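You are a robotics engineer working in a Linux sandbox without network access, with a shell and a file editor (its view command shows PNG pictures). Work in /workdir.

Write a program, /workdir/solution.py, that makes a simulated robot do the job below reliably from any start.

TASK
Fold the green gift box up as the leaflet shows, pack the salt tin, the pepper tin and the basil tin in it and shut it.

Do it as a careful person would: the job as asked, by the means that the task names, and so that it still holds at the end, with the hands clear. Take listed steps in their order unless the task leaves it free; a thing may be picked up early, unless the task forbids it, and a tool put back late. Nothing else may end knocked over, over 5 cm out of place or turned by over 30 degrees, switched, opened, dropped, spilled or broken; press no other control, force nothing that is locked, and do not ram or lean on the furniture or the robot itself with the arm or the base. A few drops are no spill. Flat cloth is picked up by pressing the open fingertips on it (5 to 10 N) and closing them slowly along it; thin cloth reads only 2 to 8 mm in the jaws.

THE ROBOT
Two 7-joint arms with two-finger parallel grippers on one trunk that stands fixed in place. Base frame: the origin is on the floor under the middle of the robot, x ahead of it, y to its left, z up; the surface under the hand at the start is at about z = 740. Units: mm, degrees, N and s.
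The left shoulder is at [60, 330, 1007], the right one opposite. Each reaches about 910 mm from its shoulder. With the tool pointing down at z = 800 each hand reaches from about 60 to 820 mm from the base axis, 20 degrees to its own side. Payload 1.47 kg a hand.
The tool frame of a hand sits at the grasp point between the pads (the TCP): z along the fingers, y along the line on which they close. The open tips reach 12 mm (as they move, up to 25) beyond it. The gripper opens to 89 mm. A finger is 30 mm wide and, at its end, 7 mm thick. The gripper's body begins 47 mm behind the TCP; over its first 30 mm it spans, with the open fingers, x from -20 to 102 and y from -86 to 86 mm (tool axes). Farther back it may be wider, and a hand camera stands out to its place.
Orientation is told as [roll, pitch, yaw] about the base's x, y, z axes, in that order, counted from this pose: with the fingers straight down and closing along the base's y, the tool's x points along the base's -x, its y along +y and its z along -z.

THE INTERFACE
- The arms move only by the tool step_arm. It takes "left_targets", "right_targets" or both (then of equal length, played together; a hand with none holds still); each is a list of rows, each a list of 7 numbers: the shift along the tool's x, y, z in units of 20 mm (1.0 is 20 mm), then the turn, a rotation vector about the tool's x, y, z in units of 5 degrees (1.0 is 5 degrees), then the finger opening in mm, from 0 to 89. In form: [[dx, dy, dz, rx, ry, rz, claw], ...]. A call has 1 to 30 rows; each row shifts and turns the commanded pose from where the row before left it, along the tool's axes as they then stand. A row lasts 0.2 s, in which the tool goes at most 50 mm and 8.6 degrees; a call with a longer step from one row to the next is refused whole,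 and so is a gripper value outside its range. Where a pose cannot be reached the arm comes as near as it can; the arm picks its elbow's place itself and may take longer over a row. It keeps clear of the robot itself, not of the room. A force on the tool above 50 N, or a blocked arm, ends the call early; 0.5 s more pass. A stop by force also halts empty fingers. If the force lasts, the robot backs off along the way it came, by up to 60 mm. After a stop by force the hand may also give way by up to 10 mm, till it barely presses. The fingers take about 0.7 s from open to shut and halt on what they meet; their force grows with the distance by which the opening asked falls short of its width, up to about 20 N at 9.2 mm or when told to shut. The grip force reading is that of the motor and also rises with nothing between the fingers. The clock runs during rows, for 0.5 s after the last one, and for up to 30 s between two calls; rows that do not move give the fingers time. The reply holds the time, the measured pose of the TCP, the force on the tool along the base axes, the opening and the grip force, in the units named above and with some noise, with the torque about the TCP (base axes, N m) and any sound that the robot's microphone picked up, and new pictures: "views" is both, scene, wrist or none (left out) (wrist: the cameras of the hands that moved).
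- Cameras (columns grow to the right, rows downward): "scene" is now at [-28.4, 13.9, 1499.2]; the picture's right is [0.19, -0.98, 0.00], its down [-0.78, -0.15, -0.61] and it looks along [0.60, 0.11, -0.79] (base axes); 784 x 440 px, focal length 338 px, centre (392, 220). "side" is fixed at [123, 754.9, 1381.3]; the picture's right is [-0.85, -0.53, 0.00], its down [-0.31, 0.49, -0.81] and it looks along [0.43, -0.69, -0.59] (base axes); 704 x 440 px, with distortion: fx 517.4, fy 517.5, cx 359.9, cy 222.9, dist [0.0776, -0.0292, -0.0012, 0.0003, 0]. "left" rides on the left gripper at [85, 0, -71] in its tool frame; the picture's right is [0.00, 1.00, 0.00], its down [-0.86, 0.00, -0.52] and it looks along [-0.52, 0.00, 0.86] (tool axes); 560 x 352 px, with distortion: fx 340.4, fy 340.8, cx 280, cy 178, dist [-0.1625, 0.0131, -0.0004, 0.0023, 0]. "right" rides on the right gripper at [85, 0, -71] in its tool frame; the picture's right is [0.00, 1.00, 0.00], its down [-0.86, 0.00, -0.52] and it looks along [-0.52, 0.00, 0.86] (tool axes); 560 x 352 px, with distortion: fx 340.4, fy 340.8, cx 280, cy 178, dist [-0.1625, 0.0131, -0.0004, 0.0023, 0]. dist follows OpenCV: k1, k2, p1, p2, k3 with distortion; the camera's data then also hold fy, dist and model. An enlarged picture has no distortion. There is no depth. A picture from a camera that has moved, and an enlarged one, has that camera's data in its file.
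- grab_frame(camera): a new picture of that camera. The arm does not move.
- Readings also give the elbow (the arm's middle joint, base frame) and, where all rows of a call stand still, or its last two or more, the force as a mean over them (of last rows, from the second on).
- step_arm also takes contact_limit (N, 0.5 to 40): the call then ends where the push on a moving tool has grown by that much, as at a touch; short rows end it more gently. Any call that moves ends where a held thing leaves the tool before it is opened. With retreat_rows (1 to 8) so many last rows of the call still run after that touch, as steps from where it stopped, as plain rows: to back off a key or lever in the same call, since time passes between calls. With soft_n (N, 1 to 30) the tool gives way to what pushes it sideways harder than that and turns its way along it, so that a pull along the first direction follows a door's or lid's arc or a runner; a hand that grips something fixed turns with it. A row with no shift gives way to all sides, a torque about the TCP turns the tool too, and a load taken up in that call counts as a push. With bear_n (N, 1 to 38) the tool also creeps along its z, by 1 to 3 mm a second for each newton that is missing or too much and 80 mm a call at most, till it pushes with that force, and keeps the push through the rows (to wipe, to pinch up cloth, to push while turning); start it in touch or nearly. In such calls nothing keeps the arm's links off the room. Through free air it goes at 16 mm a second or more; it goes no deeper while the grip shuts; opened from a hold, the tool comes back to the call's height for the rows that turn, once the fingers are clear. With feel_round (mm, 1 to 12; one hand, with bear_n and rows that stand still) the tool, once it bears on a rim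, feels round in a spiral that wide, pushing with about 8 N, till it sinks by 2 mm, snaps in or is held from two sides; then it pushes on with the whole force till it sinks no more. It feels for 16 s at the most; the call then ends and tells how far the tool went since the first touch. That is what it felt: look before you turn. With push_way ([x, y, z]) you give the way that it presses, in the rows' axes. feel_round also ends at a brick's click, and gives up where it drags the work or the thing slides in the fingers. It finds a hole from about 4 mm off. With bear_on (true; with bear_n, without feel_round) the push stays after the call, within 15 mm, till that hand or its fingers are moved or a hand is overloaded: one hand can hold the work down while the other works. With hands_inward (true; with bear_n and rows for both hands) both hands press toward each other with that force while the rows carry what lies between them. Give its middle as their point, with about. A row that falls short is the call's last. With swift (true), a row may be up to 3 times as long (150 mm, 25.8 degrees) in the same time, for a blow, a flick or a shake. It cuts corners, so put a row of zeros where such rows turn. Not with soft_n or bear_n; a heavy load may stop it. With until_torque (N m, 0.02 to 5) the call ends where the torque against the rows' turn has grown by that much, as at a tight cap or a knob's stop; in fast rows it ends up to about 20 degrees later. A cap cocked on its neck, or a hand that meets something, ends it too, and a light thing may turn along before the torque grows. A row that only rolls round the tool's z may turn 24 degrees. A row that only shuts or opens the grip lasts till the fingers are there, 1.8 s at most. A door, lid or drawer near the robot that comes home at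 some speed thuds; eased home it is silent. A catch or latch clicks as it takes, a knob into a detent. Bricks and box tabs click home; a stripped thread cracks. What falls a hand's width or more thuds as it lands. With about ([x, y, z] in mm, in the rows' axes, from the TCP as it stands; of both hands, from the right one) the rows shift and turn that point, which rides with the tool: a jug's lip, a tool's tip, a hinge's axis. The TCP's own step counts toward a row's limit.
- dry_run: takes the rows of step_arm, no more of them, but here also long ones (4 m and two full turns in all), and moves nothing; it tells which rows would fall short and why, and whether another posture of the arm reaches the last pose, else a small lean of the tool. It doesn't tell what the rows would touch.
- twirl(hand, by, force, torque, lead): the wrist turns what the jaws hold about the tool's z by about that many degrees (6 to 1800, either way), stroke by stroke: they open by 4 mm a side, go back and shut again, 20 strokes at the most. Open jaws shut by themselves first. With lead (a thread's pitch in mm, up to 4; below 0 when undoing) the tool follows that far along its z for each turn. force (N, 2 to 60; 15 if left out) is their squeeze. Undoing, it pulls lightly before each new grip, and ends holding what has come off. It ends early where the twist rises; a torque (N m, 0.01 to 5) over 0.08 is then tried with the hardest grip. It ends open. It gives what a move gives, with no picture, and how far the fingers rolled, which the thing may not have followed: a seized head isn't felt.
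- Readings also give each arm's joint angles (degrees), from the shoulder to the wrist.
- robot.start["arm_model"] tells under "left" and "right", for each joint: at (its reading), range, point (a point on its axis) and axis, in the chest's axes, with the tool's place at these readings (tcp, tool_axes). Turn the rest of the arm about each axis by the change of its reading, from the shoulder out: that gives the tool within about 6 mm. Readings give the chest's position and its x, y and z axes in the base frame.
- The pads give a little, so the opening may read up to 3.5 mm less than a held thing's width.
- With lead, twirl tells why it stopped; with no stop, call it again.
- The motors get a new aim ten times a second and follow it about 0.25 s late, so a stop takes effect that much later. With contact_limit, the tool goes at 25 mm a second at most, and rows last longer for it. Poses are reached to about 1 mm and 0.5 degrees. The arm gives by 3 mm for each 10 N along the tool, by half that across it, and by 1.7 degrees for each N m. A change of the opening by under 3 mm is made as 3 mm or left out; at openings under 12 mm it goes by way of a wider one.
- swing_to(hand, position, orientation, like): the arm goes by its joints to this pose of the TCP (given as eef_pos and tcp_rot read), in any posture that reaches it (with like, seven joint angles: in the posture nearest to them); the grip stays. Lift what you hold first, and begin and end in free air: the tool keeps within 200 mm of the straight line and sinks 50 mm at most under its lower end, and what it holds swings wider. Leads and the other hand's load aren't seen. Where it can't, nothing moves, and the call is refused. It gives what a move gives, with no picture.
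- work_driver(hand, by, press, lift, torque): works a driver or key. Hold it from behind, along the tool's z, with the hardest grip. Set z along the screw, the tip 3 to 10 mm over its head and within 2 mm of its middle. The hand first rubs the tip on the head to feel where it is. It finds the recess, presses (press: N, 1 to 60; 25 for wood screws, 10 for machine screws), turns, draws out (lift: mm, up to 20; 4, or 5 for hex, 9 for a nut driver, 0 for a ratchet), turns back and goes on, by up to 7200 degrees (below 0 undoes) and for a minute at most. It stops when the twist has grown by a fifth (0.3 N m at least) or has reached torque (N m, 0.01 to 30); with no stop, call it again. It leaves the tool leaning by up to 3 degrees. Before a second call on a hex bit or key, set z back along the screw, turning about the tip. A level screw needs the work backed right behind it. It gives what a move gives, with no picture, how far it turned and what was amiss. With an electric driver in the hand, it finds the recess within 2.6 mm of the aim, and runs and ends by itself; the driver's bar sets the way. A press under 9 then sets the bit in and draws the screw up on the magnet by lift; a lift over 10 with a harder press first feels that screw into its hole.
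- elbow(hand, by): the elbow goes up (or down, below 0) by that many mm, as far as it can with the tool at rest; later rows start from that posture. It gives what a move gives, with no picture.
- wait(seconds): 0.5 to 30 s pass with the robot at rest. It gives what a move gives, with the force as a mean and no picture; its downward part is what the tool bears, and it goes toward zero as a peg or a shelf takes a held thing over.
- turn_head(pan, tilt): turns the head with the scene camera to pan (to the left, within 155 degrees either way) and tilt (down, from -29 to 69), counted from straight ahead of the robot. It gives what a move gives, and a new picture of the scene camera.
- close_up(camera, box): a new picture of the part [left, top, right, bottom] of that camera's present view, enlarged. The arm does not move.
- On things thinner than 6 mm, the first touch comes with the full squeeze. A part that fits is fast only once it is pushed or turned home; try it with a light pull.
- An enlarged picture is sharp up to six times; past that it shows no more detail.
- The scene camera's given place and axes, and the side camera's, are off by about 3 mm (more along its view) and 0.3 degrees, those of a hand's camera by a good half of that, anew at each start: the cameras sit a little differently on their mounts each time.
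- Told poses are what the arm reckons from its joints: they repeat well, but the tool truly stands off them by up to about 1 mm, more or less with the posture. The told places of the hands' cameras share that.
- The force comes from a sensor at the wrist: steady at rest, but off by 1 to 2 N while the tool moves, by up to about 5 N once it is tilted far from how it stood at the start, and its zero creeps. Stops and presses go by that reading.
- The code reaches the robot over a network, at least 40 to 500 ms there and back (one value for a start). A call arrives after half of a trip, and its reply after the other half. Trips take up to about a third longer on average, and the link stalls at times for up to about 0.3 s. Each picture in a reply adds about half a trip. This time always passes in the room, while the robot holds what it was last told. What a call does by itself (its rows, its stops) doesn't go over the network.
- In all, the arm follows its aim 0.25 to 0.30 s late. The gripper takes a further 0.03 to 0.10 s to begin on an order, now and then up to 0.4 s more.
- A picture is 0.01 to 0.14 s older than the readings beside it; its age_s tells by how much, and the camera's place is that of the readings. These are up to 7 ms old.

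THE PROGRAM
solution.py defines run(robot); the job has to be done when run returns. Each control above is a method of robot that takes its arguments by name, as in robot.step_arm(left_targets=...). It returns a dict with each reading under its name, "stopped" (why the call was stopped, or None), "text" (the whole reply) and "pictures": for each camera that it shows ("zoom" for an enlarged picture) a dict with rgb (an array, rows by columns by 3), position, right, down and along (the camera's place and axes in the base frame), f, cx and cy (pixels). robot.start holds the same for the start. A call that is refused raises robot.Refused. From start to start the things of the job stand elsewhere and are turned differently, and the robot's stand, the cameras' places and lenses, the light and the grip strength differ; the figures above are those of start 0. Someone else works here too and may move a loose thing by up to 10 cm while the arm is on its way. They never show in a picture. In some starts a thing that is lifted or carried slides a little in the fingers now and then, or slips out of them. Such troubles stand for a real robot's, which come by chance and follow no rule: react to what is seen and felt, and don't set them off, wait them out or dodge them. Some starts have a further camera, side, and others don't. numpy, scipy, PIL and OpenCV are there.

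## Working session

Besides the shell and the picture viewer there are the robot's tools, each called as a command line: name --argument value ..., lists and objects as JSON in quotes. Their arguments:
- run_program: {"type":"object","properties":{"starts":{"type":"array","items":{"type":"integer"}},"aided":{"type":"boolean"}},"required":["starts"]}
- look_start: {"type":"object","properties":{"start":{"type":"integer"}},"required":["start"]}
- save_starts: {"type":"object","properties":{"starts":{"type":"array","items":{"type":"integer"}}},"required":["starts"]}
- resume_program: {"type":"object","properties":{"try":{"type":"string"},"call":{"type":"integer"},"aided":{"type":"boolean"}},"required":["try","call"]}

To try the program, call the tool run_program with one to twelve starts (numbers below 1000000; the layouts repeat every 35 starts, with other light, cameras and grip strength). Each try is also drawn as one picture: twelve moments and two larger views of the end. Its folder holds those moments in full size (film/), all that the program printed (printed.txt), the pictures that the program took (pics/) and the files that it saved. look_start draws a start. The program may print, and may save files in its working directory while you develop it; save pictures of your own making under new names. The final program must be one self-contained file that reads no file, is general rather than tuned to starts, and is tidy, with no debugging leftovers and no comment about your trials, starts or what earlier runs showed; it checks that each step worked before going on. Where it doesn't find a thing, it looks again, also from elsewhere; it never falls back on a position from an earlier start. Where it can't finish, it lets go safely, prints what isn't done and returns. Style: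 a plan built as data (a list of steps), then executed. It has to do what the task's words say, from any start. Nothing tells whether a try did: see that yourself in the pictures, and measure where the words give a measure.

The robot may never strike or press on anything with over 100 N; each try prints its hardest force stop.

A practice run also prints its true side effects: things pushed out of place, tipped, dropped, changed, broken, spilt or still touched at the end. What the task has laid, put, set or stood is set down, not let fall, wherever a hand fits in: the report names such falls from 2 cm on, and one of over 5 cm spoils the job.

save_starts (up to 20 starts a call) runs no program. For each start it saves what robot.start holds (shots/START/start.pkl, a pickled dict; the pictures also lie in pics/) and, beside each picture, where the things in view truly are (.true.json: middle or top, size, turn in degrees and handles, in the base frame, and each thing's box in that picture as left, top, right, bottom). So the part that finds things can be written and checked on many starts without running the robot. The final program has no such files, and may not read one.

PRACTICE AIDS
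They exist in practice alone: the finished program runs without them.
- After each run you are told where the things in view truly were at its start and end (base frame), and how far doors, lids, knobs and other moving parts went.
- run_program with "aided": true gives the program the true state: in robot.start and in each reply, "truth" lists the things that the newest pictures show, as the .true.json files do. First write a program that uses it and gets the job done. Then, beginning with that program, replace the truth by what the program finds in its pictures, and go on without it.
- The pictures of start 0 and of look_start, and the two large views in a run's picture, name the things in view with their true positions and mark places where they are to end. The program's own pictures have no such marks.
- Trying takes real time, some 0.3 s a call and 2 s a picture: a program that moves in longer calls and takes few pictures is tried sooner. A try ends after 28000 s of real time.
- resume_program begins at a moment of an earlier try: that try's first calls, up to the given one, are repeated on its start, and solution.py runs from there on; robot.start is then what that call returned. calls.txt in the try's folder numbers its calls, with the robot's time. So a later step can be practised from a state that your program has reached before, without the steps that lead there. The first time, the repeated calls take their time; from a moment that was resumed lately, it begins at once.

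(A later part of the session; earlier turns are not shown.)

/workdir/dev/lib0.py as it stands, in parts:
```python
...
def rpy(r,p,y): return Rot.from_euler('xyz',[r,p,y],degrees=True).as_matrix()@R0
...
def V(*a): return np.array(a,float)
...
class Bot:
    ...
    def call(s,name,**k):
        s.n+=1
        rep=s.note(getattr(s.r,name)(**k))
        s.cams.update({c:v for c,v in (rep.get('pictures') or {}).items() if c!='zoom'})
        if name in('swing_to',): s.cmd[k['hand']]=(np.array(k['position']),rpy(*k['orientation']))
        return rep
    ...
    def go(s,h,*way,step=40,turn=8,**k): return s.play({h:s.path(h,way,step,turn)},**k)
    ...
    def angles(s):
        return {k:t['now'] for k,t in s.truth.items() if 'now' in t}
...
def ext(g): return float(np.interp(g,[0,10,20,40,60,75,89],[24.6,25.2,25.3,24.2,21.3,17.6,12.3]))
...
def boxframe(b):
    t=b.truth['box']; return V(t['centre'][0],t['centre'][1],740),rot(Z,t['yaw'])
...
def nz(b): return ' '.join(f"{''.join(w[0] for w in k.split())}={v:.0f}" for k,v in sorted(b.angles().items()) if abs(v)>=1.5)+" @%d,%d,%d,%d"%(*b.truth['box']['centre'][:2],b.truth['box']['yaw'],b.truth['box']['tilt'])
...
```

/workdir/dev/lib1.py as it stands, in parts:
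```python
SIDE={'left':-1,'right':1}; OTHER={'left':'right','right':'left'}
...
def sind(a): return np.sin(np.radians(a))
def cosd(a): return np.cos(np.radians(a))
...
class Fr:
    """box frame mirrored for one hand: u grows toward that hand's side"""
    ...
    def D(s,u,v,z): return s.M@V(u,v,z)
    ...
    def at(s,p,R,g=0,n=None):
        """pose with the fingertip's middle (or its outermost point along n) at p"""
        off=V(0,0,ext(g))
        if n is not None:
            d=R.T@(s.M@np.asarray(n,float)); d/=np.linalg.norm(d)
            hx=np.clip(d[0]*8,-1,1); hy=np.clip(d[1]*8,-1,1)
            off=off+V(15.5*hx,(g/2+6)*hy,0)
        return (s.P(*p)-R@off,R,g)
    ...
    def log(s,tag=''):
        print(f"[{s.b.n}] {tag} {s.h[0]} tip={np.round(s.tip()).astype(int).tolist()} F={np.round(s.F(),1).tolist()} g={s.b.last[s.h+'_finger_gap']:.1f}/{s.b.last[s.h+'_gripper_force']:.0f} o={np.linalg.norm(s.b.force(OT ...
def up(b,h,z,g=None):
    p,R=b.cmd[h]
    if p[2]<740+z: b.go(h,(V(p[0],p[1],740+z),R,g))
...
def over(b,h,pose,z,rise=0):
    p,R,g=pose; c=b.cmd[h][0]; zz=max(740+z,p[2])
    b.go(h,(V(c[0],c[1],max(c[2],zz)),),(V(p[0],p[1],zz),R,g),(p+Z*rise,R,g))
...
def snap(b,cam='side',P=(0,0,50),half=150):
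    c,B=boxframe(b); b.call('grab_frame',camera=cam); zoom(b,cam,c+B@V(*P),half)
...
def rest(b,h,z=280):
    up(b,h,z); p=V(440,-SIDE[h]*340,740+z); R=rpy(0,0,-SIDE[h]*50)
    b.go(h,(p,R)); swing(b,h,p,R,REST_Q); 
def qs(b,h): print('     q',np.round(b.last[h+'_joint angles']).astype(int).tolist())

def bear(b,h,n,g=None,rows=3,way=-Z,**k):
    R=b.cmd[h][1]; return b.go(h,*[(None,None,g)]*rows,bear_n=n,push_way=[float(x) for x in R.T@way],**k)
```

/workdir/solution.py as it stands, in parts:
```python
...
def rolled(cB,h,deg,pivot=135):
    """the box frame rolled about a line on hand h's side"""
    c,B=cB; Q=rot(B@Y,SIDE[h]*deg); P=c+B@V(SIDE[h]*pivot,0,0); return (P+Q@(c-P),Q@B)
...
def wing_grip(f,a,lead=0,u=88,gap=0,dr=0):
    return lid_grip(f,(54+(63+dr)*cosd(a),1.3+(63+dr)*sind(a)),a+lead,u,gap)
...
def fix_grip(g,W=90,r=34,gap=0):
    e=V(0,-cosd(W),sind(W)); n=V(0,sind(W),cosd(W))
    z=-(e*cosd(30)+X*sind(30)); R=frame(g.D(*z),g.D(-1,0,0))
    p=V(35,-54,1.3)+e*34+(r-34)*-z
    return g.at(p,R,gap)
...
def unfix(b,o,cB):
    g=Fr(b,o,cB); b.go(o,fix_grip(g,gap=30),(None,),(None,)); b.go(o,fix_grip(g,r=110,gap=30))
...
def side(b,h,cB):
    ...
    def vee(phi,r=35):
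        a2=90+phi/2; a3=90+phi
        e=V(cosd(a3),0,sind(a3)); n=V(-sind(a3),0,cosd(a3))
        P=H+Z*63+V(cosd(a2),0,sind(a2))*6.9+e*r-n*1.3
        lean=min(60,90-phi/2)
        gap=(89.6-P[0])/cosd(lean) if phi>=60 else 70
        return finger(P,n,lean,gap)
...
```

resume_program --try "041_start2" --call 140 --aided true

```text
start 2: the program ran to its end; ended at 361 s after 11 calls; force stops 0; side effects: gift box front is still touched; gift box left inner is still touched; picture: runs/042_start2/film.png
truly, at the start (base frame, mm): green gift box middle [588.0, 30.0, 741.0], turned -173.0 degrees; salt tin middle [536.0, 240.0, 749.0], turned -74.0 degrees; green gift box inside top [589.0, 26.0, 743.0], turned -173.0 degrees; pepper tin middle [542.0, -304.0, 749.0], turned 0.0 degrees; basil tin middle [553.0, -385.0, 749.0], turned 28.0 degrees; green gift box right lid wing middle [509.0, -151.0, 741.0], turned to 0.0 degrees (shut 90.0, open 0.0); green gift box right front ear middle [470.0, 100.0, 741.0], turned to -0.0 degrees (shut 90.0, open 0.0); green gift box right back ear middle [490.0, -67.0, 741.0], turned to 0.0 degrees (shut 90.0, open 0.0); green gift box right outer wall middle [469.0, 15.0, 741.0], turned to -0.0 degrees (shut 90.0, open 0.0); green gift box right wall top middle [434.0, 11.0, 741.0], turned to 0.0 degrees (shut 90.0, open 0.0); green gift box front wall middle [578.0, 114.0, 741.0], turned to 0.0 degrees (shut 90.0, open 0.0); green gift box right inner wall middle [400.0, 7.0, 741.0], turned to 0.0 degrees (shut 90.0, open 0.0); green gift box lid middle [609.0, -139.0, 741.0], turned to -0.0 degrees (shut 90.0, open 0.0); green gift box tuck flap middle [619.0, -218.0, 741.0], turned to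 -0.0 degrees (shut 90.0, open 0.0); green gift box back wall middle [599.0, -55.0, 741.0], turned to -0.0 degrees (shut 90.0, open 0.0); green gift box left front ear middle [686.0, 126.0, 741.0], turned to -0.0 degrees (shut 90.0, open 0.0)
truly, at the end (base frame, mm): green gift box middle [486.0, -1.0, 742.0], turned -88.0 degrees; salt tin middle [484.0, 213.0, 749.0], turned -146.0 degrees; green gift box inside top [490.0, -1.0, 743.0], turned -88.0 degrees; basil tin middle [553.0, -385.0, 749.0], turned 28.0 degrees; green gift box left inner wall middle [483.0, 93.0, 807.0], turned to 72.5 degrees (shut 90.0, open 0.0); green gift box right front ear middle [458.0, -84.0, 772.0], turned to 97.7 degrees (shut 90.0, open 0.0); green gift box front wall middle [432.0, -3.0, 773.0], turned to 89.6 degrees (shut 90.0, open 0.0); green gift box left lid wing middle [551.0, 101.0, 856.0], turned to 0.5 degrees (shut 90.0, open 0.0); green gift box left wall top middle [482.0, 124.0, 796.0], turned to 38.9 degrees (shut 90.0, open 0.0); green gift box left back ear middle [519.0, 86.0, 775.0], turned to 87.6 degrees (shut 90.0, open 0.0); green gift box left outer wall middle [483.0, 105.0, 767.0], turned to 54.3 degrees (shut 90.0, open 0.0); green gift box left front ear middle [453.0, 82.0, 772.0], turned to 90.7 degrees (shut 90.0, open 0.0); green gift box right back ear middle [525.0, -85.0, 775.0], turned to 89.3 degrees (shut 90.0, open 0.0); green gift box lid middle [554.0, 1.0, 856.0], turned to 7.6 degrees (shut 90.0, open 0.0); green gift box right outer wall middle [490.0, -121.0, 742.0], turned to 0.5 degrees (shut 90.0, open 0.0); green gift box back wall middle [546.0, 1.0, 773.0], turned to 79.7 degrees (shut 90.0, open 0.0)
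truly, parts that move: green gift box right lid wing turns from 90 (shut) to 0 (open) degrees: 0 at the start, 0 to 1.4 on the way, 1.4 at the end; green gift box right front ear turns from 90 (shut) to 0 (open) degrees: -0 at the start, -0 to 97.9 on the way, 97.7 at the end; green gift box right back ear turns from 90 (shut) to 0 (open) degrees: 0 at the start, 0 to 89.5 on the way, 89.3 at the end; green gift box right outer wall turns from 90 (shut) to 0 (open) degrees: -0 at the start, -0 to 11.6 on the way, 0.5 at the end; green gift box right wall top turns from 90 (shut) to 0 (open) degrees: 0 at the start, 0 to 0.5 on the way, 0.5 at the end; green gift box front wall turns from 90 (shut) to 0 (open) degrees: 0 at the start, 0 to 90.1 on the way, 89.6 at the end; green gift box right inner wall turns from 90 (shut) to 0 (open) degrees: 0 at the start, 0 to 0 on the way, -0 at the end; green gift box lid turns from 90 (shut) to 0 (open) degrees: -0 at the start, -0 to 8.4 on the way, 7.6 at the end
[1]  l tip=[84, 27, 26] F=[-1.4, -1.2, 1.0] g=10.1/5 o=1|bw=80 fw=89 lbe=90 lfe=90 liw=121 low=90 lwt=58 l=8 rbe=89 rfe=98 @486,-1,-88,0
   left the tool 5
[3] 8 10 l tip=[85, 28, 23] F=[0.3, 1.1, -1.0] g=10.8/3 o=2|bw=80 fw=90 lbe=90 lfe=90 liw=120 low=90 lwt=58 l=8 rbe=89 rfe=98 @486,-1,-88,0
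[] [0.04, -0.08, 0.09]
[4] 15 10 l tip=[84, 28, 20] F=[4.4, -1.5, 13.9] g=10.8/3 o=3|bw=80 fw=90 lbe=90 lfe=90 liw=119 low=90 lwt=59 l=8 rbe=89 rfe=98 @486,-2,-88,0
[] [0.1, 0.33, 0.06]
[5] 20 10 l tip=[83, 28, 19] F=[6.0, -2.8, 19.0] g=10.8/4 o=3|bw=81 fw=90 lbe=90 lfe=90 liw=115 low=90 lwt=63 l=8 rbe=89 rfe=98 @486,-2,-88,0
[] [0.12, 0.49, 0.07]
[6] 20 13 l tip=[82, 28, 18] F=[4.1, -2.4, 18.9] g=13.1/2 o=4|bw=82 fw=90 lbe=90 lfe=92 liw=107 low=90 lwt=69 l=8 rbe=89 rfe=98 @486,-2,-88,0
[] [-0.01, 0.73, -0.1]
[7] 25 13 l tip=[82, 28, 18] F=[5.9, -4.1, 25.5] g=13.1/2 o=4|bw=82 fw=90 lbe=90 lfe=92 liw=107 low=90 lwt=69 l=8 rbe=89 rfe=98 @486,-2,-88,0
[] [0.0, 0.88, -0.06]
[8] 30 13 l tip=[82, 28, 18] F=[7.5, -5.4, 30.3] g=13.1/2 o=4|bw=82 fw=90 lbe=90 lfe=92 liw=106 low=90 lwt=70 l=8 rbe=89 rfe=98 @486,-2,-88,0
[] [0.0, 1.0, -0.09]
[9] 35 13 l tip=[82, 28, 18] F=[9.2, -6.6, 35.4] g=13.7/3 o=4|bw=82 fw=90 lbe=90 lfe=92 liw=106 low=90 lwt=70 l=8 rbe=89 rfe=98 @486,-2,-88,0
[] [0.0, 1.19, -0.12]
[10] open l tip=[83, 27, 19] F=[-0.5, -1.0, 1.6] g=30.4/1 o=1|bw=81 fw=90 lbe=90 lfe=91 liw=105 low=90 lwt=61 l=8 rbe=89 rfe=98 @486,-1,-88,0
[11]  l tip=[84, 25, 84] F=[-0.4, -0.4, 0.0] g=30.0/0 o=0|bw=80 fw=90 lbe=88 lfe=91 liw=72 low=54 lwt=39 l=8 rbe=89 rfe=98 @486,-1,-88,0
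```

```bash
cd /workdir; cat > dev/e24.py <<'E'
def run(robot):
    b=Bot(robot); b.gap={'left':10,'right':0}; h='left'; b.call('grab_frame',camera='scene'); cB=boxframe(b); f=Fr(b,h,cB); f.log()
    R=f.R(0,0,-30)
    b.go(h,(None,None,6.5),(None,),(None,)); f.log()
    for n,g in ((10,6.5),(15,6.5),(20,6.5),(24,6.5),(28,6.5),(32,6.5),(36,6.5)):
        r=bear(b,h,n,g,5); f.log(f'{n} {g}')
        if getattr(b,'clicks',0)>1: break
    b.go(h,(None,None,30),(None,),(None,)); f.log('open')
    b.go(h,(b.cmd[h][0]+Z*80,)); f.log()
E
cat dev/lib0.py dev/lib1.py dev/s_*.py dev/e24.py > solution.py
```

```text
(no output)
```

resume_program --try "041_start2" --call 140 --aided true

```text
start 2: the program ran to its end; ended at 360 s after 11 calls; force stops 0; side effects: gift box front is still touched; gift box left inner is still touched; picture: runs/043_start2/film.png
truly, at the start (base frame, mm): green gift box middle [588.0, 30.0, 741.0], turned -173.0 degrees; salt tin middle [536.0, 240.0, 749.0], turned -74.0 degrees; green gift box inside top [589.0, 26.0, 743.0], turned -173.0 degrees; pepper tin middle [542.0, -304.0, 749.0], turned 0.0 degrees; basil tin middle [553.0, -385.0, 749.0], turned 28.0 degrees; green gift box right lid wing middle [509.0, -151.0, 741.0], turned to 0.0 degrees (shut 90.0, open 0.0); green gift box right front ear middle [470.0, 100.0, 741.0], turned to -0.0 degrees (shut 90.0, open 0.0); green gift box right back ear middle [490.0, -67.0, 741.0], turned to 0.0 degrees (shut 90.0, open 0.0); green gift box right outer wall middle [469.0, 15.0, 741.0], turned to -0.0 degrees (shut 90.0, open 0.0); green gift box right wall top middle [434.0, 11.0, 741.0], turned to 0.0 degrees (shut 90.0, open 0.0); green gift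 box front wall middle [578.0, 114.0, 741.0], turned to 0.0 degrees (shut 90.0, open 0.0); green gift box right inner wall middle [400.0, 7.0, 741.0], turned to 0.0 degrees (shut 90.0, open 0.0); green gift box lid middle [609.0, -139.0, 741.0], turned to -0.0 degrees (shut 90.0, open 0.0); green gift box tuck flap middle [619.0, -218.0, 741.0], turned to -0.0 degrees (shut 90.0, open 0.0); green gift box back wall middle [599.0, -55.0, 741.0], turned to -0.0 degrees (shut 90.0, open 0.0); green gift box left front ear middle [686.0, 126.0, 741.0], turned to -0.0 degrees (shut 90.0, open 0.0)
truly, at the end (base frame, mm): green gift box middle [486.0, -1.0, 742.0], turned -88.0 degrees; salt tin middle [484.0, 213.0, 749.0], turned -146.0 degrees; green gift box inside top [490.0, -1.0, 743.0], turned -88.0 degrees; pepper tin middle [542.0, -304.0, 749.0], turned 0.0 degrees; basil tin middle [553.0, -385.0, 749.0], turned 28.0 degrees; green gift box left inner wall middle [483.0, 91.0, 808.0], turned to 73.4 degrees (shut 90.0, open 0.0); green gift box right front ear middle [458.0, -84.0, 772.0], turned to 97.7 degrees (shut 90.0, open 0.0); green gift box front wall middle [432.0, -3.0, 773.0], turned to 89.6 degrees (shut 90.0, open 0.0); green gift box left lid wing middle [549.0, 101.0, 856.0], turned to 0.5 degrees (shut 90.0, open 0.0); green gift box left wall top middle [482.0, 121.0, 798.0], turned to 37.0 degrees (shut 90.0, open 0.0); green gift box left back ear middle [519.0, 86.0, 775.0], turned to 87.5 degrees (shut 90.0, open 0.0); green gift box left outer wall middle [482.0, 105.0, 768.0], turned to 56.7 degrees (shut 90.0, open 0.0); green gift box left front ear middle [453.0, 83.0, 772.0], turned to 90.1 degrees (shut 90.0, open 0.0); green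 gift box right back ear middle [524.0, -85.0, 775.0], turned to 89.3 degrees (shut 90.0, open 0.0); green gift box lid middle [553.0, 1.0, 856.0], turned to 7.5 degrees (shut 90.0, open 0.0); green gift box right outer wall middle [490.0, -121.0, 742.0], turned to 0.5 degrees (shut 90.0, open 0.0)
truly, parts that move: green gift box right lid wing turns from 90 (shut) to 0 (open) degrees: 0 at the start, 0 to 0 on the way, 0 at the end; green gift box right front ear turns from 90 (shut) to 0 (open) degrees: -0 at the start, -0 to 97.7 on the way, 97.7 at the end; green gift box right back ear turns from 90 (shut) to 0 (open) degrees: 0 at the start, 0 to 89.3 on the way, 89.3 at the end; green gift box right outer wall turns from 90 (shut) to 0 (open) degrees: -0 at the start, -0 to 0.5 on the way, 0.5 at the end; green gift box right wall top turns from 90 (shut) to 0 (open) degrees: 0 at the start, 0 to 0 on the way, 0 at the end; green gift box front wall turns from 90 (shut) to 0 (open) degrees: 0 at the start, 0 to 89.6 on the way, 89.6 at the end; green gift box right inner wall turns from 90 (shut) to 0 (open) degrees: 0 at the start, 0 to 0 on the way, 0 at the end; green gift box lid turns from 90 (shut) to 0 (open) degrees: -0 at the start, -0 to 7.5 on the way, 7.5 at the end
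[1]  l tip=[84, 27, 26] F=[-1.4, -1.2, 1.0] g=10.1/5 o=1|bw=80 fw=89 lbe=90 lfe=90 liw=121 low=90 lwt=58 rbe=89 rfe=98 @486,-1,-88,0
[2]  l tip=[85, 27, 26] F=[-0.7, -0.8, 0.0] g=9.1/15 o=1|bw=80 fw=89 lbe=90 lfe=90 liw=121 low=90 lwt=59 rbe=89 rfe=98 @486,-1,-88,0
[3] 10 6.5 l tip=[84, 28, 26] F=[2.3, -3.6, 9.1] g=9.1/14 o=1|bw=80 fw=89 lbe=90 lfe=90 liw=120 low=90 lwt=60 rbe=89 rfe=98 @486,-1,-88,0
[4] 15 6.5 l tip=[84, 28, 26] F=[3.5, -5.3, 13.5] g=9.1/15 o=1|bw=80 fw=89 lbe=90 lfe=90 liw=119 low=90 lwt=60 rbe=89 rfe=98 @487,-1,-88,0
[5] 20 6.5 l tip=[85, 28, 25] F=[5.0, -6.8, 18.9] g=9.1/15 o=2|bw=80 fw=89 lbe=90 lfe=90 liw=119 low=90 lwt=61 rbe=89 rfe=98 @487,-2,-88,0
[6] 24 6.5 l tip=[84, 29, 22] F=[5.3, -5.9, 21.2] g=9.1/15 o=2|bw=81 fw=89 lbe=90 lfe=90 liw=118 low=90 lwt=61 rbe=89 rfe=98 @487,-2,-88,0
[7] 28 6.5 l tip=[84, 30, 21] F=[6.7, -6.4, 27.8] g=9.1/15 o=2|bw=81 fw=89 lbe=90 lfe=90 liw=117 low=90 lwt=62 rbe=89 rfe=98 @487,-2,-89,0
[8] 32 6.5 l tip=[84, 30, 20] F=[7.8, -7.3, 31.4] g=9.7/15 o=2|bw=81 fw=89 lbe=90 lfe=90 liw=115 low=90 lwt=65 rbe=89 rfe=98 @487,-2,-89,0
[9] 36 6.5 l tip=[84, 30, 20] F=[8.7, -8.1, 35.2] g=9.7/15 o=2|bw=82 fw=89 lbe=90 lfe=90 liw=112 low=90 lwt=68 rbe=89 rfe=98 @487,-2,-89,0
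[10] open l tip=[83, 30, 21] F=[0.6, -1.4, 2.3] g=29.6/0 o=2|bw=82 fw=89 lbe=90 lfe=90 liw=103 low=90 lwt=65 rbe=89 rfe=98 @487,-2,-89,0
[11]  l tip=[85, 28, 83] F=[-0.4, -0.3, -0.1] g=29.6/0 o=0|bw=82 fw=90 lbe=88 lfe=90 liw=73 low=57 lwt=37 l=8 rbe=89 rfe=98 @486,-1,-88,0
```

```bash
cd /workdir; cat > dev/s_side.py <<'E'
def side(b,h,cB,over1=128,start=0):
    o=OTHER[h]; f=Fr(b,h,cB); H=V(88.3,0,1.3)
    def finger(P,n,lean,gap):
        """the upper finger's leading tip corner at P"""
        R=f.R(0,lean,0); up=V(-cosd(lean),0,sind(lean))
        off=gap/2+(6.5 if up@n>0 else 0)
        return f.at(P-up*off,R,gap)
    def lift(a,d=27):
        e=V(cosd(a),0,sind(a)); n=V(-sind(a),0,cosd(a))
        if a<45: return finger(H+e*131-n*1.3-V(sind(45),0,cosd(45))*d,n,45,0)
        return finger(H+e*(131-d)-n*1.3,n,np.interp(a,[45,80],[45,60]),0)
    def vee(t1,t2,r=35):
        phi=t1+t2; a2=90+t1; a3=90+phi
        e=V(cosd(a3),0,sind(a3)); n=V(-sind(a3),0,cosd(a3))
        P=H+Z*63+V(cosd(a2),0,sind(a2))*6.9+e*r-n*1.3
        lean=np.interp(phi,[60,90,140,180],[60,35,15,0])
        gap=(89.6-P[0])/cosd(lean) if phi>=60 else 70
        return finger(P,n,lean,gap)
    if start<1:
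        s=lift(15); over(b,h,(s[0]+f.D(25,0,8),s[1],0),140)
        tilt=lambda dd: b.go(o,*[fix_grip(Fr(b,o,rolled(cB,o,d,89))) for d in dd])
        tilt((3,6,9,12)); f.log('tilt')
        b.go(h,s,step=15); tilt((8,4,0)); f.log('under')
        b.go(h,*[lift(a) for a in range(20,91,5)]); f.log()
    b.go(h,*[vee(.75*p,.25*p) for p in (0,0,0,10,20,30,40,50,60,70,80,90)],step=10); f.log('90')
    b.go(h,*[vee(72,20,r) for r in (28,21,15,11)],step=10); f.log('slid')
    for t in np.linspace(72,over1,4)[1:]:
        b.go(h,vee(t-9,18,11),vee(t,18,11),(None,),step=10); f.log(f'over {t:.0f}')
    b.call('wait',seconds=3); f.log('dwell')
    b.go(h,*[vee(over1-(over1-100)*t,18+22*t,11+29*t) for t in (.25,.5,.75,1)],step=10); f.log('down')
    for pp in (((90,60),(80,78)),((74,90),(70,100)),((69,106),(69,110))):
        b.go(h,*[vee(*p,44) for p in pp],(None,),step=10); f.log(str(pp[-1]))
    for g in (10,7,4):
        b.go(h,f.at((84.8,0,20),f.R(0,0,0),g),(None,),(None,)); f.log(str(g))
    b.go(h,(None,None,30),(None,),(None,)); f.log('open')
E
cat > dev/e23.py <<'E'
def run(robot):
    b=Bot(robot); b.gap={'left':0,'right':0}; b.call('grab_frame',camera='scene'); cB=boxframe(b)
    side(b,'left',cB,start=1)
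E
cat dev/lib0.py dev/lib1.py dev/s_*.py dev/e23.py > solution.py
```

```text
(no output)
```

resume_program --try "041_start2" --call 133 --aided true

```text
start 2: the program ran to its end; ended at 360 s after 17 calls; force stops 0; side effects: gift box front is still touched; gift box left inner is still touched; picture: runs/044_start2/film.png
truly, at the start (base frame, mm): green gift box middle [588.0, 30.0, 741.0], turned -173.0 degrees; salt tin middle [536.0, 240.0, 749.0], turned -74.0 degrees; green gift box inside top [589.0, 26.0, 743.0], turned -173.0 degrees; pepper tin middle [542.0, -304.0, 749.0], turned 0.0 degrees; basil tin middle [553.0, -385.0, 749.0], turned 28.0 degrees; green gift box right lid wing middle [509.0, -151.0, 741.0], turned to 0.0 degrees (shut 90.0, open 0.0); green gift box right front ear middle [470.0, 100.0, 741.0], turned to -0.0 degrees (shut 90.0, open 0.0); green gift box right back ear middle [490.0, -67.0, 741.0], turned to 0.0 degrees (shut 90.0, open 0.0); green gift box right outer wall middle [469.0, 15.0, 741.0], turned to -0.0 degrees (shut 90.0, open 0.0); green gift box right wall top middle [434.0, 11.0, 741.0], turned to 0.0 degrees (shut 90.0, open 0.0); green gift box front wall middle [578.0, 114.0, 741.0], turned to 0.0 degrees (shut 90.0, open 0.0); green gift box right inner wall middle [400.0, 7.0, 741.0], turned to 0.0 degrees (shut 90.0, open 0.0); green gift box lid middle [609.0, -139.0, 741.0], turned to -0.0 degrees (shut 90.0, open 0.0); green gift box tuck flap middle [619.0, -218.0, 741.0], turned to -0.0 degrees (shut 90.0, open 0.0); green gift box back wall middle [599.0, -55.0, 741.0], turned to -0.0 degrees (shut 90.0, open 0.0); green gift box left front ear middle [686.0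, 126.0, 741.0], turned to -0.0 degrees (shut 90.0, open 0.0)
truly, at the end (base frame, mm): green gift box middle [485.0, -2.0, 742.0], turned -88.0 degrees; salt tin middle [484.0, 213.0, 749.0], turned -146.0 degrees; green gift box inside top [489.0, -2.0, 743.0], turned -88.0 degrees; basil tin middle [553.0, -385.0, 749.0], turned 28.0 degrees; green gift box left inner wall middle [482.0, 72.0, 778.0], turned to 102.6 degrees (shut 90.0, open 0.0); green gift box left outer wall middle [482.0, 86.0, 773.0], turned to 89.1 degrees (shut 90.0, open 0.0); green gift box left wall top middle [482.0, 84.0, 806.0], turned to 61.7 degrees (shut 90.0, open 0.0); green gift box left front ear middle [452.0, 82.0, 772.0], turned to 89.5 degrees (shut 90.0, open 0.0); green gift box left back ear middle [517.0, 84.0, 775.0], turned to 89.3 degrees (shut 90.0, open 0.0); green gift box right front ear middle [458.0, -85.0, 772.0], turned to 97.7 degrees (shut 90.0, open 0.0); green gift box front wall middle [431.0, -4.0, 773.0], turned to 90.0 degrees (shut 90.0, open 0.0); green gift box left lid wing middle [545.0, 100.0, 856.0], turned to 0.5 degrees (shut 90.0, open 0.0); green gift box right back ear middle [523.0, -86.0, 775.0], turned to 89.3 degrees (shut 90.0, open 0.0); green gift box back wall middle [544.0, 0.0, 773.0], turned to 81.2 degrees (shut 90.0, open 0.0); green gift box right outer wall middle [489.0, -122.0, 742.0], turned to 0.6 degrees (shut 90.0, open 0.0); green gift box lid middle [549.0, 0.0, 856.0], turned to 8.1 degrees (shut 90.0, open 0.0)
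truly, parts that move: green gift box right lid wing turns from 90 (shut) to 0 (open) degrees: 0 at the start, 0 to 1.4 on the way, 1.4 at the end; green gift box right front ear turns from 90 (shut) to 0 (open) degrees: -0 at the start, -0 to 97.9 on the way, 97.7 at the end; green gift box right back ear turns from 90 (shut) to 0 (open) degrees: 0 at the start, 0 to 89.5 on the way, 89.3 at the end; green gift box right outer wall turns from 90 (shut) to 0 (open) degrees: -0 at the start, -0 to 11.6 on the way, 0.6 at the end; green gift box right wall top turns from 90 (shut) to 0 (open) degrees: 0 at the start, 0 to 0.5 on the way, 0.5 at the end; green gift box front wall turns from 90 (shut) to 0 (open) degrees: 0 at the start, 0 to 90.2 on the way, 90 at the end; green gift box right inner wall turns from 90 (shut) to 0 (open) degrees: 0 at the start, 0 to 0 on the way, -0 at the end; green gift box lid turns from 90 (shut) to 0 (open) degrees: -0 at the start, -0 to 8.4 on the way, 8.1 at the end
[2] 90 l tip=[69, 0, 54] F=[0.6, -0.2, 2.1] g=52.4/1 o=4|bw=78 fw=90 lbe=96 lfe=94 liw=18 low=90 lwt=69 l=8 rbe=89 rfe=98 @485,-3,-88,0
   left the tool 4
[4] slid l tip=[80, 0, 63] F=[-0.4, -0.6, 3.3] g=22.4/1 o=1|bw=79 fw=90 lbe=95 lfe=94 liw=14 low=90 lwt=69 l=8 rbe=89 rfe=98 @485,-3,-88,0
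[5] over 91 l tip=[80, 1, 60] F=[2.2, -1.4, 6.1] g=22.0/0 o=1|bw=80 fw=90 lbe=96 lfe=94 liw=23 low=90 lwt=74 l=8 rbe=89 rfe=98 @485,-3,-88,0
   left the tool 3
[7] over 109 l tip=[81, 1, 56] F=[-0.3, -0.0, 4.6] g=18.8/2 o=1|bw=80 fw=90 lbe=94 lfe=94 liw=55 low=90 lwt=74 l=8 rbe=89 rfe=98 @485,-3,-88,0
[8] over 128 l tip=[83, 0, 51] F=[-0.3, -0.2, 1.7] g=15.2/0 o=1|bw=80 fw=90 lbe=89 lfe=90 liw=92 low=89 lwt=64 l=8 rbe=89 rfe=98 @485,-3,-88,0
[9] dwell l tip=[83, 0, 51] F=[2.0, -0.2, 1.7] g=14.4/4 o=2|bw=80 fw=90 lbe=89 lfe=90 liw=96 low=89 lwt=63 l=8 rbe=89 rfe=98 @485,-3,-88,0
[10] down l tip=[73, 0, 29] F=[0.7, -0.2, 1.1] g=36.5/1 o=1|bw=80 fw=90 lbe=89 lfe=90 liw=82 low=88 lwt=61 l=8 rbe=89 rfe=98 @485,-3,-88,0
[11] (80, 78) l tip=[77, 0, 24] F=[0.9, -1.0, 1.3] g=25.6/1 o=1|bw=80 fw=90 lbe=89 lfe=90 liw=93 low=89 lwt=66 l=8 rbe=89 rfe=98 @485,-3,-88,0
[12] (70, 100) l tip=[82, 0, 23] F=[2.3, 0.3, -0.2] g=15.2/4 o=3|bw=80 fw=90 lbe=90 lfe=90 liw=106 low=90 lwt=67 l=8 rbe=89 rfe=98 @485,-3,-88,0
[13] (69, 110) l tip=[85, 0, 23] F=[0.8, -0.4, -0.4] g=10.4/5 o=1|bw=80 fw=90 lbe=90 lfe=90 liw=112 low=90 lwt=67 l=8 rbe=89 rfe=98 @485,-3,-88,0
[14] 10 l tip=[85, 0, 22] F=[2.4, -1.8, 3.8] g=9.7/3 o=2|bw=81 fw=90 lbe=90 lfe=90 liw=114 low=90 lwt=65 l=8 rbe=89 rfe=98 @485,-3,-88,0
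[15] 7 l tip=[85, 0, 22] F=[2.2, -1.8, 3.7] g=9.1/8 o=2|bw=81 fw=90 lbe=90 lfe=90 liw=115 low=90 lwt=65 l=8 rbe=89 rfe=98 @485,-3,-88,0
[16] 4 l tip=[85, 0, 22] F=[1.3, 0.5, 2.7] g=9.1/17 o=2|bw=81 fw=90 lbe=90 lfe=90 liw=115 low=90 lwt=65 l=8 rbe=89 rfe=98 @485,-3,-88,0
[17] open l tip=[85, 0, 22] F=[-1.3, -0.2, -0.5] g=30.4/1 o=1|bw=81 fw=90 lbe=89 lfe=90 liw=103 low=89 lwt=62 l=8 rbe=89 rfe=98 @485,-2,-88,0
```

```bash
cd /workdir; cat > dev/s_tin.py <<'E'
def tin_move(b,h,name,to,yaw_to=0):
    t=b.truth[name]; c=V(*t['centre']); mid=-SIDE[h]*30
    yaw=(t['yaw']-mid+90)%180-90+mid
    R=rpy(0,0,yaw); p=V(c[0],c[1],740+5+ext(40))
    over(b,h,(p,R,65),130); b.go(h,(None,None,30),(None,),(None,)); up(b,h,90)
    R=rpy(0,0,yaw_to); b.go(h,(V(*to,830),R),(V(*to,p[2]),R)); b.go(h,(None,None,60),(None,)); up(b,h,120)
E
python3 - <<'E'
s=open('/workdir/dev/s_side.py').read()
s=s.replace("def side(b,h,cB,over1=128,start=0):","def side(b,h,cB,grip,over1=118,start=0):")
s=s.replace("b.go(o,*[fix_grip(Fr(b,o,rolled(cB,o,d,89))) for d in dd])","b.go(o,*[grip(Fr(b,o,rolled(cB,o,d,89))) for d in dd])")
s+='''
def wing_fix(g): return wing_grip(g,91,8)
def wing_fixture(b,o,cB,a=82):
    g=Fr(b,o,cB)
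    over(b,o,wing_grip(g,a,8,u=175,gap=70),230); b.go(o,wing_grip(g,a,8,gap=70),step=20)
    b.go(o,wing_grip(g,a,8),(None,),(None,)); b.go(o,wing_fix(g),step=8); g.log('wingfix'); qs(b,o)
'''
open('/workdir/dev/s_side.py','w').write(s)
E
cat > dev/e23.py <<'E'
def run(robot):
    b=Bot(robot); b.gap={'left':0,'right':0}; b.call('grab_frame',camera='scene'); cB=boxframe(b)
    unfix(b,'right',cB); rest(b,'right'); b.call('grab_frame',camera='scene')
    b.go('left',(None,None,60)); t=b.truth['salt tin']
    tin_move(b,'left','salt tin',(620,310),0); rest(b,'left')
    b.call('grab_frame',camera='scene'); cB=boxframe(b); print(nz(b))
    wing_fixture(b,'right',cB)
    side(b,'left',cB,wing_fix)
E
cat dev/lib0.py dev/lib1.py dev/s_*.py dev/e23.py > solution.py
```

```text
(no output)
```

resume_program --try "036_start2" --call 126 --aided true

```text
start 2: the program crashed; ended at 377 s after 34 calls; force stops 1, the hardest at 50 N; side effects: gb salt on the floor; gift box right dust is still touched; gift box left inner is still touched; picture: runs/045_start2/film.png
truly, at the start (base frame, mm): green gift box middle [588.0, 30.0, 741.0], turned -173.0 degrees; salt tin middle [536.0, 240.0, 749.0], turned -74.0 degrees; green gift box inside top [589.0, 26.0, 743.0], turned -173.0 degrees; pepper tin middle [542.0, -304.0, 749.0], turned 0.0 degrees; basil tin middle [553.0, -385.0, 749.0], turned 28.0 degrees; green gift box right lid wing middle [509.0, -151.0, 741.0], turned to 0.0 degrees (shut 90.0, open 0.0); green gift box right front ear middle [470.0, 100.0, 741.0], turned to -0.0 degrees (shut 90.0, open 0.0); green gift box right back ear middle [490.0, -67.0, 741.0], turned to 0.0 degrees (shut 90.0, open 0.0); green gift box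 right outer wall middle [469.0, 15.0, 741.0], turned to -0.0 degrees (shut 90.0, open 0.0); green gift box right wall top middle [434.0, 11.0, 741.0], turned to 0.0 degrees (shut 90.0, open 0.0); green gift box front wall middle [578.0, 114.0, 741.0], turned to 0.0 degrees (shut 90.0, open 0.0); green gift box right inner wall middle [400.0, 7.0, 741.0], turned to 0.0 degrees (shut 90.0, open 0.0); green gift box lid middle [609.0, -139.0, 741.0], turned to -0.0 degrees (shut 90.0, open 0.0); green gift box tuck flap middle [619.0, -218.0, 741.0], turned to -0.0 degrees (shut 90.0, open 0.0); green gift box back wall middle [599.0, -55.0, 741.0], turned to -0.0 degrees (shut 90.0, open 0.0); green gift box left front ear middle [686.0, 126.0, 741.0], turned to -0.0 degrees (shut 90.0, open 0.0)
truly, at the end (base frame, mm): green gift box middle [485.0, -26.0, 742.0], turned -84.0 degrees; salt tin middle [652.0, 110.0, 9.0], turned 108.0 degrees; green gift box inside top [489.0, -26.0, 743.0], turned -84.0 degrees; pepper tin middle [542.0, -304.0, 749.0], turned 0.0 degrees; basil tin middle [553.0, -385.0, 749.0], turned 28.0 degrees; green gift box right lid wing middle [544.0, -121.0, 856.0], turned to 5.8 degrees (shut 90.0, open 0.0); green gift box left wall top middle [475.0, 61.0, 808.0], turned to 4.4 degrees (shut 90.0, open 0.0); green gift box left inner wall middle [476.0, 56.0, 842.0], turned to 2.2 degrees (shut 90.0, open 0.0); green gift box left outer wall middle [475.0, 61.0, 773.0], turned to 90.5 degrees (shut 90.0, open 0.0); green gift box left lid wing middle [529.0, 79.0, 857.0], turned to -9.9 degrees (shut 90.0, open 0.0); green gift box left back ear middle [508.0, 60.0, 774.0], turned to 92.9 degrees (shut 90.0, open 0.0); green gift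 box left front ear middle [445.0, 53.0, 772.0], turned to 94.1 degrees (shut 90.0, open 0.0); green gift box right back ear middle [526.0, -108.0, 774.0], turned to 89.3 degrees (shut 90.0, open 0.0); green gift box lid middle [536.0, -21.0, 856.0], turned to 14.0 degrees (shut 90.0, open 0.0); green gift box right front ear middle [463.0, -111.0, 772.0], turned to 97.6 degrees (shut 90.0, open 0.0); green gift box right outer wall middle [497.0, -146.0, 742.0], turned to 0.4 degrees (shut 90.0, open 0.0)
truly, parts that move: green gift box right lid wing turns from 90 (shut) to 0 (open) degrees: 0 at the start, -0.6 to 6.1 on the way, 5.8 at the end; green gift box right front ear turns from 90 (shut) to 0 (open) degrees: -0 at the start, -0 to 97.9 on the way, 97.6 at the end; green gift box right back ear turns from 90 (shut) to 0 (open) degrees: 0 at the start, 0 to 89.5 on the way, 89.3 at the end; green gift box right outer wall turns from 90 (shut) to 0 (open) degrees: -0 at the start, -0 to 12.2 on the way, 0.4 at the end; green gift box right wall top turns from 90 (shut) to 0 (open) degrees: 0 at the start, 0 to 0 on the way, 0 at the end; green gift box front wall turns from 90 (shut) to 0 (open) degrees: 0 at the start, 0 to 90 on the way, 90 at the end; green gift box right inner wall turns from 90 (shut) to 0 (open) degrees: 0 at the start, 0 to 0 on the way, 0 at the end; green gift box lid turns from 90 (shut) to 0 (open) degrees: -0 at the start, -0 to 14.6 on the way, 14 at the end
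under l tip=[201, 0, 9] F=[0.3, -0.2, -0.9] g=0.0/21 o=4|bw=89 fw=90 lbe=93 lfe=94 liw=5 low=12 lwt=6 l=9 rbe=89 rfe=98 @483,-2,-88,0
[27]  l tip=[93, 1, 99] F=[0.7, -0.2, -0.1] g=0.0/22 o=5|bw=89 fw=90 lbe=93 lfe=94 liw=2 llw=-10 low=87 lwt=3 l=13 rbe=89 rfe=98 @477,-1,-88,1
[28] 90 l tip=[78, 5, 62] F=[26.1, -6.6, 18.1] g=54.0/1 o=21|bw=89 fw=90 lbe=94 lfe=98 llw=-10 low=91 lwt=7 l=14 rbe=89 rfe=98 rlw=4 @483,-21,-85,0
[29] slid l tip=[83, -1, 60] F=[6.2, -1.9, -0.3] g=23.6/0 o=9|bw=85 fw=90 lbe=95 lfe=99 llw=-10 low=91 lwt=7 l=14 rbe=89 rfe=98 rlw=4 @477,-12,-85,0
[30] over 87 l tip=[85, 1, 59] F=[13.4, -4.2, 6.3] g=22.8/0 o=11|bw=85 fw=90 lbe=98 lfe=108 llw=-10 low=91 lwt=7 l=14 rbe=89 rfe=98 rlw=4 @478,-13,-85,0
[31] over 103 l tip=[86, 3, 57] F=[14.5, -4.0, 9.5] g=19.2/0 o=13|bw=85 fw=90 lbe=98 lfe=108 llw=-10 low=91 lwt=6 l=14 rbe=89 rfe=98 rlw=4 @479,-15,-85,0
[32] over 118 l tip=[88, 5, 60] F=[24.4, -7.2, 20.7] g=14.4/0 o=16|bw=85 fw=90 lbe=93 lfe=94 liw=4 llw=-10 low=89 lwt=6 l=15 rbe=89 rfe=98 rlw=4 @480,-17,-85,0
[33] dwell l tip=[88, 5, 60] F=[24.3, -7.0, 20.4] g=14.4/0 o=16|bw=85 fw=90 lbe=93 lfe=94 liw=4 llw=-10 low=89 lwt=6 l=14 rbe=89 rfe=98 rlw=4 @480,-18,-85,0
Traceback (most recent call last):
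  File "solution.py", line 388, in run
    side(b,'left',cB,wing_fix)
    ~~~~^^^^^^^^^^^^^^^^^^^^^^
  File "solution.py", line 363, in side
    b.go(h,*[vee(over1-(over1-100)*t,18+22*t,11+29*t) for t in (.25,.5,.75,1)],step=10); f.log('down')
    ~~~~^^^^^^^^^^^^^^^^^^^^^^^^^^^^^^^^^^^^^^^^^^^^^^^^^^^^^^^^^^^^^^^^^^^^^^^^^^^^^^^
  File "solution.py", line 69, in go
    def go(s,h,*way,step=40,turn=8,**k): return s.play({h:s.path(h,way,step,turn)},**k)
                                                ~~~~~~^^^^^^^^^^^^^^^^^^^^^^^^^^^^^^^^^
  File "solution.py", line 60, in play
    if rep['stopped'] and 'as much as was asked' not in rep['stopped'] and 'held thing' not in rep['stopped']: raise RuntimeError(rep['stopped'])
                                                                                                               ^^^^^^^^^^^^^^^^^^^^^^^^^^^^^^^^^^
RuntimeError: stopped in row 4 (left hand): the force on the tool passed its limit at 50 N (the readings are from after the stop); the commanded pose is now the measured one
```

```bash
cd /workdir; python3 - <<'E'
s=open('/workdir/dev/s_side.py').read()
i=s.index("    b.go(h,*[vee(.75*p")
s=s[:i]+'''    for pp in ((0,0,0,10,20,30,40,50,60,70,80,90),(100,110,120,130,140,150),(156,162,168)):
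        b.go(h,*[vee(p/2,p/2) for p in pp],step=10); f.log(str(pp[-1]))
    R=f.R(0,0,-30)
    b.go(h,f.at((83,0,33),f.R(0,0,0),14),f.at((84,30,27),R,14),step=10); f.log('lean')
    b.go(o,wing_grip(Fr(b,o,cB),92,8),step=5); f.log('upright')
    b.go(h,f.at((85,30,26),R,9.5),(None,),(None,)); f.log('10'); b.clicks=0
    for n in (12,17,22,27,32,36):
        bear(b,h,n,None,5); f.log(f'{n}')
        if b.clicks>=2: break
    b.go(h,(None,None,30),(None,),(None,)); f.log('open')
    b.go(h,(b.cmd[h][0]+f.D(0,-50,80),))

def wing_fix(g): return wing_grip(g,81,3)
def wing_fixture(b,o,cB,a=82):
    g=Fr(b,o,cB)
    over(b,o,wing_grip(g,a,8,u=175,gap=70),230); b.go(o,wing_grip(g,a,8,gap=70),step=20)
    b.go(o,wing_grip(g,a,8),(None,),(None,)); b.go(o,wing_fix(g),step=8); g.log('wingfix'); qs(b,o)
def wing_off(b,o,cB):
    g=Fr(b,o,cB); b.go(o,wing_grip(g,89,7),wing_grip(g,89,7,gap=60),(None,),(None,)); b.go(o,wing_grip(g,89,7,u=175,gap=60))
'''
s=s.replace("lean=np.interp(phi,[60,90,140,180],[60,35,15,0])","lean=min(60,90-phi/2)")
open('/workdir/dev/s_side.py','w').write(s)
E
cat > dev/e23.py <<'E'
def run(robot):
    b=Bot(robot); b.gap={'left':0,'right':0}; b.call('grab_frame',camera='scene'); cB=boxframe(b)
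    unfix(b,'right',cB); rest(b,'right'); b.call('grab_frame',camera='scene')
    b.go('left',(None,None,60)); t=b.truth['salt tin']
    tin_move(b,'left','salt tin',(650,220),0); rest(b,'left')
    for h in('left','right'):
        o=OTHER[h]; b.call('grab_frame',camera='scene'); cB=boxframe(b); print(nz(b))
        wing_fixture(b,o,cB,b.angles()['back wall'])
        side(b,h,cB,wing_fix); rest(b,h); wing_off(b,o,cB); rest(b,o)
    snap(b,'scene',(0,0,50),150); snap(b,'side',(0,0,80),170); print(nz(b))
E
cat dev/lib0.py dev/lib1.py dev/s_*.py dev/e23.py > solution.py
```

```text
(no output)
```

resume_program --try "036_start2" --call 126 --aided true

```text
start 2: the program crashed; ended at 431 s after 58 calls; force stops 1, the hardest at 52 N; side effects: gift box left dust is still touched; gift box right inner is still touched; picture: runs/046_start2/film.png
truly, at the start (base frame, mm): green gift box middle [588.0, 30.0, 741.0], turned -173.0 degrees; salt tin middle [536.0, 240.0, 749.0], turned -74.0 degrees; green gift box inside top [589.0, 26.0, 743.0], turned -173.0 degrees; pepper tin middle [542.0, -304.0, 749.0], turned 0.0 degrees; basil tin middle [553.0, -385.0, 749.0], turned 28.0 degrees; green gift box right lid wing middle [509.0, -151.0, 741.0], turned to 0.0 degrees (shut 90.0, open 0.0); green gift box right front ear middle [470.0, 100.0, 741.0], turned to -0.0 degrees (shut 90.0, open 0.0); green gift box right back ear middle [490.0, -67.0, 741.0], turned to 0.0 degrees (shut 90.0, open 0.0); green gift box right outer wall middle [469.0, 15.0, 741.0], turned to -0.0 degrees (shut 90.0, open 0.0); green gift box right wall top middle [434.0, 11.0, 741.0], turned to 0.0 degrees (shut 90.0, open 0.0); green gift box front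 wall middle [578.0, 114.0, 741.0], turned to 0.0 degrees (shut 90.0, open 0.0); green gift box right inner wall middle [400.0, 7.0, 741.0], turned to 0.0 degrees (shut 90.0, open 0.0); green gift box lid middle [609.0, -139.0, 741.0], turned to -0.0 degrees (shut 90.0, open 0.0); green gift box tuck flap middle [619.0, -218.0, 741.0], turned to -0.0 degrees (shut 90.0, open 0.0); green gift box back wall middle [599.0, -55.0, 741.0], turned to -0.0 degrees (shut 90.0, open 0.0); green gift box left front ear middle [686.0, 126.0, 741.0], turned to -0.0 degrees (shut 90.0, open 0.0)
truly, at the end (base frame, mm): green gift box middle [492.0, 52.0, 755.0], turned -104.0 degrees; salt tin middle [650.0, 219.0, 749.0], turned 180.0 degrees; pepper tin middle [542.0, -304.0, 749.0], turned 0.0 degrees; basil tin middle [553.0, -385.0, 749.0], turned 28.0 degrees; green gift box left lid wing middle [578.0, 132.0, 856.0], turned to 19.4 degrees (shut 90.0, open 0.0); green gift box right inner wall middle [482.0, -79.0, 842.0], turned to 15.9 degrees (shut 90.0, open 0.0); green gift box right wall top middle [475.0, -71.0, 810.0], turned to 8.2 degrees (shut 90.0, open 0.0); green gift box right outer wall middle [473.0, -52.0, 781.0], turned to 57.5 degrees (shut 90.0, open 0.0); green gift box left wall top middle [529.0, 131.0, 817.0], turned to 78.3 degrees (shut 90.0, open 0.0); green gift box right lid wing middle [537.0, -63.0, 855.0], turned to -1.7 degrees (shut 90.0, open 0.0); green gift box right back ear middle [506.0, -40.0, 776.0], turned to 89.3 degrees (shut 90.0, open 0.0); green gift box left back ear middle [548.0, 126.0, 776.0], turned to 89.5 degrees (shut 90.0, open 0.0); green gift box right front ear middle [451.0, -22.0, 792.0], turned to 97.6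 degrees (shut 90.0, open 0.0); green gift box left outer wall middle [521.0, 136.0, 786.0], turned to 89.7 degrees (shut 90.0, open 0.0); green gift box left inner wall middle [520.0, 129.0, 787.0], turned to 100.9 degrees (shut 90.0, open 0.0); green gift box lid middle [561.0, 34.0, 855.0], turned to 9.0 degrees (shut 90.0, open 0.0)
truly, parts that move: green gift box right lid wing turns from 90 (shut) to 0 (open) degrees: 0 at the start, -10.6 to 2.3 on the way, -1.7 at the end; green gift box right front ear turns from 90 (shut) to 0 (open) degrees: -0 at the start, -0 to 97.9 on the way, 97.6 at the end; green gift box right back ear turns from 90 (shut) to 0 (open) degrees: 0 at the start, 0 to 89.5 on the way, 89.3 at the end; green gift box right outer wall turns from 90 (shut) to 0 (open) degrees: -0 at the start, -0 to 78.1 on the way, 57.5 at the end; green gift box right wall top turns from 90 (shut) to 0 (open) degrees: 0 at the start, -9.6 to 8.2 on the way, 8.2 at the end; green gift box front wall turns from 90 (shut) to 0 (open) degrees: 0 at the start, 0 to 90 on the way, 89.9 at the end; green gift box right inner wall turns from 90 (shut) to 0 (open) degrees: 0 at the start, -12 to 15.9 on the way, 15.9 at the end; green gift box lid turns from 90 (shut) to 0 (open) degrees: -0 at the start, -0 to 9.7 on the way, 9 at the end
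 rfe=98 rlw=-4 @489,1,-92,0
[36] 17 l tip=[85, 31, 18] F=[4.1, -4.2, 15.4] g=11.6/7 o=1|bw=91 fw=90 lbe=90 lfe=90 liw=101 low=90 lwt=79 l=9 rbe=89 rfe=98 rlw=-4 @489,1,-92,0
    heard: click, click
[37] 22 l tip=[85, 31, 18] F=[6.1, -5.7, 22.1] g=11.6/8 o=2|bw=91 fw=90 lbe=90 lfe=90 liw=101 low=90 lwt=80 l=9 rbe=89 rfe=98 rlw=-4 @489,0,-92,0
[38] open l tip=[85, 31, 19] F=[0.4, 0.0, 3.2] g=30.0/0 o=1|bw=91 fw=90 lbe=90 lfe=90 liw=101 low=90 lwt=78 l=9 rbe=89 rfe=98 rlw=-4 @489,1,-92,0
bw=91 fw=90 lbe=90 lfe=90 liw=101 low=90 lwt=78 l=7 rbe=89 rfe=98 @488,-1,-89,0
[52] wingfix l tip=[89, 69, 118] F=[0.5, -0.3, 0.3] g=2.9/25 o=1|bw=91 fw=90 lbe=90 lfe=90 liw=101 low=90 lwt=78 l=6 rbe=89 rfe=98 @487,-2,-88,13
     q [115, -87, -108, 118, 18, 39, -113]
[54] tilt r tip=[226, 0, 19] F=[0.3, -0.2, 0.3] g=0.0/23 o=1|bw=91 fw=90 lbe=90 lfe=90 liw=101 low=90 lwt=78 l=6 rbe=89 rfe=98 @486,3,-88,18
[56] under r tip=[201, 0, 10] F=[0.7, -0.5, -0.3] g=0.0/23 o=1|bw=91 fw=90 lbe=90 lfe=90 liw=101 low=90 lwt=78 l=6 rbe=89 rfe=98 riw=4 row=9 rwt=5 @484,0,-89,13
[57]  r tip=[100, 1, 99] F=[17.0, -5.9, -0.2] g=0.0/22 o=17|bw=91 fw=90 lbe=90 lfe=90 liw=101 llw=13 low=90 lwt=78 l=6 rbe=89 rfe=98 riw=-12 rlw=-11 row=78 rwt=-10 @473,28,-100,24
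Traceback (most recent call last):
  File "solution.py", line 391, in run
    side(b,h,cB,wing_fix); rest(b,h); wing_off(b,o,cB); rest(b,o)
    ~~~~^^^^^^^^^^^^^^^^^
  File "solution.py", line 359, in side
    b.go(h,*[vee(p/2,p/2) for p in pp],step=10); f.log(str(pp[-1]))
    ~~~~^^^^^^^^^^^^^^^^^^^^^^^^^^^^^^^^^^^^^^^
  File "solution.py", line 69, in go
    def go(s,h,*way,step=40,turn=8,**k): return s.play({h:s.path(h,way,step,turn)},**k)
                                                ~~~~~~^^^^^^^^^^^^^^^^^^^^^^^^^^^^^^^^^
  File "solution.py", line 60, in play
    if rep['stopped'] and 'as much as was asked' not in rep['stopped'] and 'held thing' not in rep['stopped']: raise RuntimeError(rep['stopped'])
                                                                                                               ^^^^^^^^^^^^^^^^^^^^^^^^^^^^^^^^^^
RuntimeError: stopped in row 15 (right hand): the force on the tool passed its limit at 52 N (the readings are from after the stop); the commanded pose is now the measured one
```

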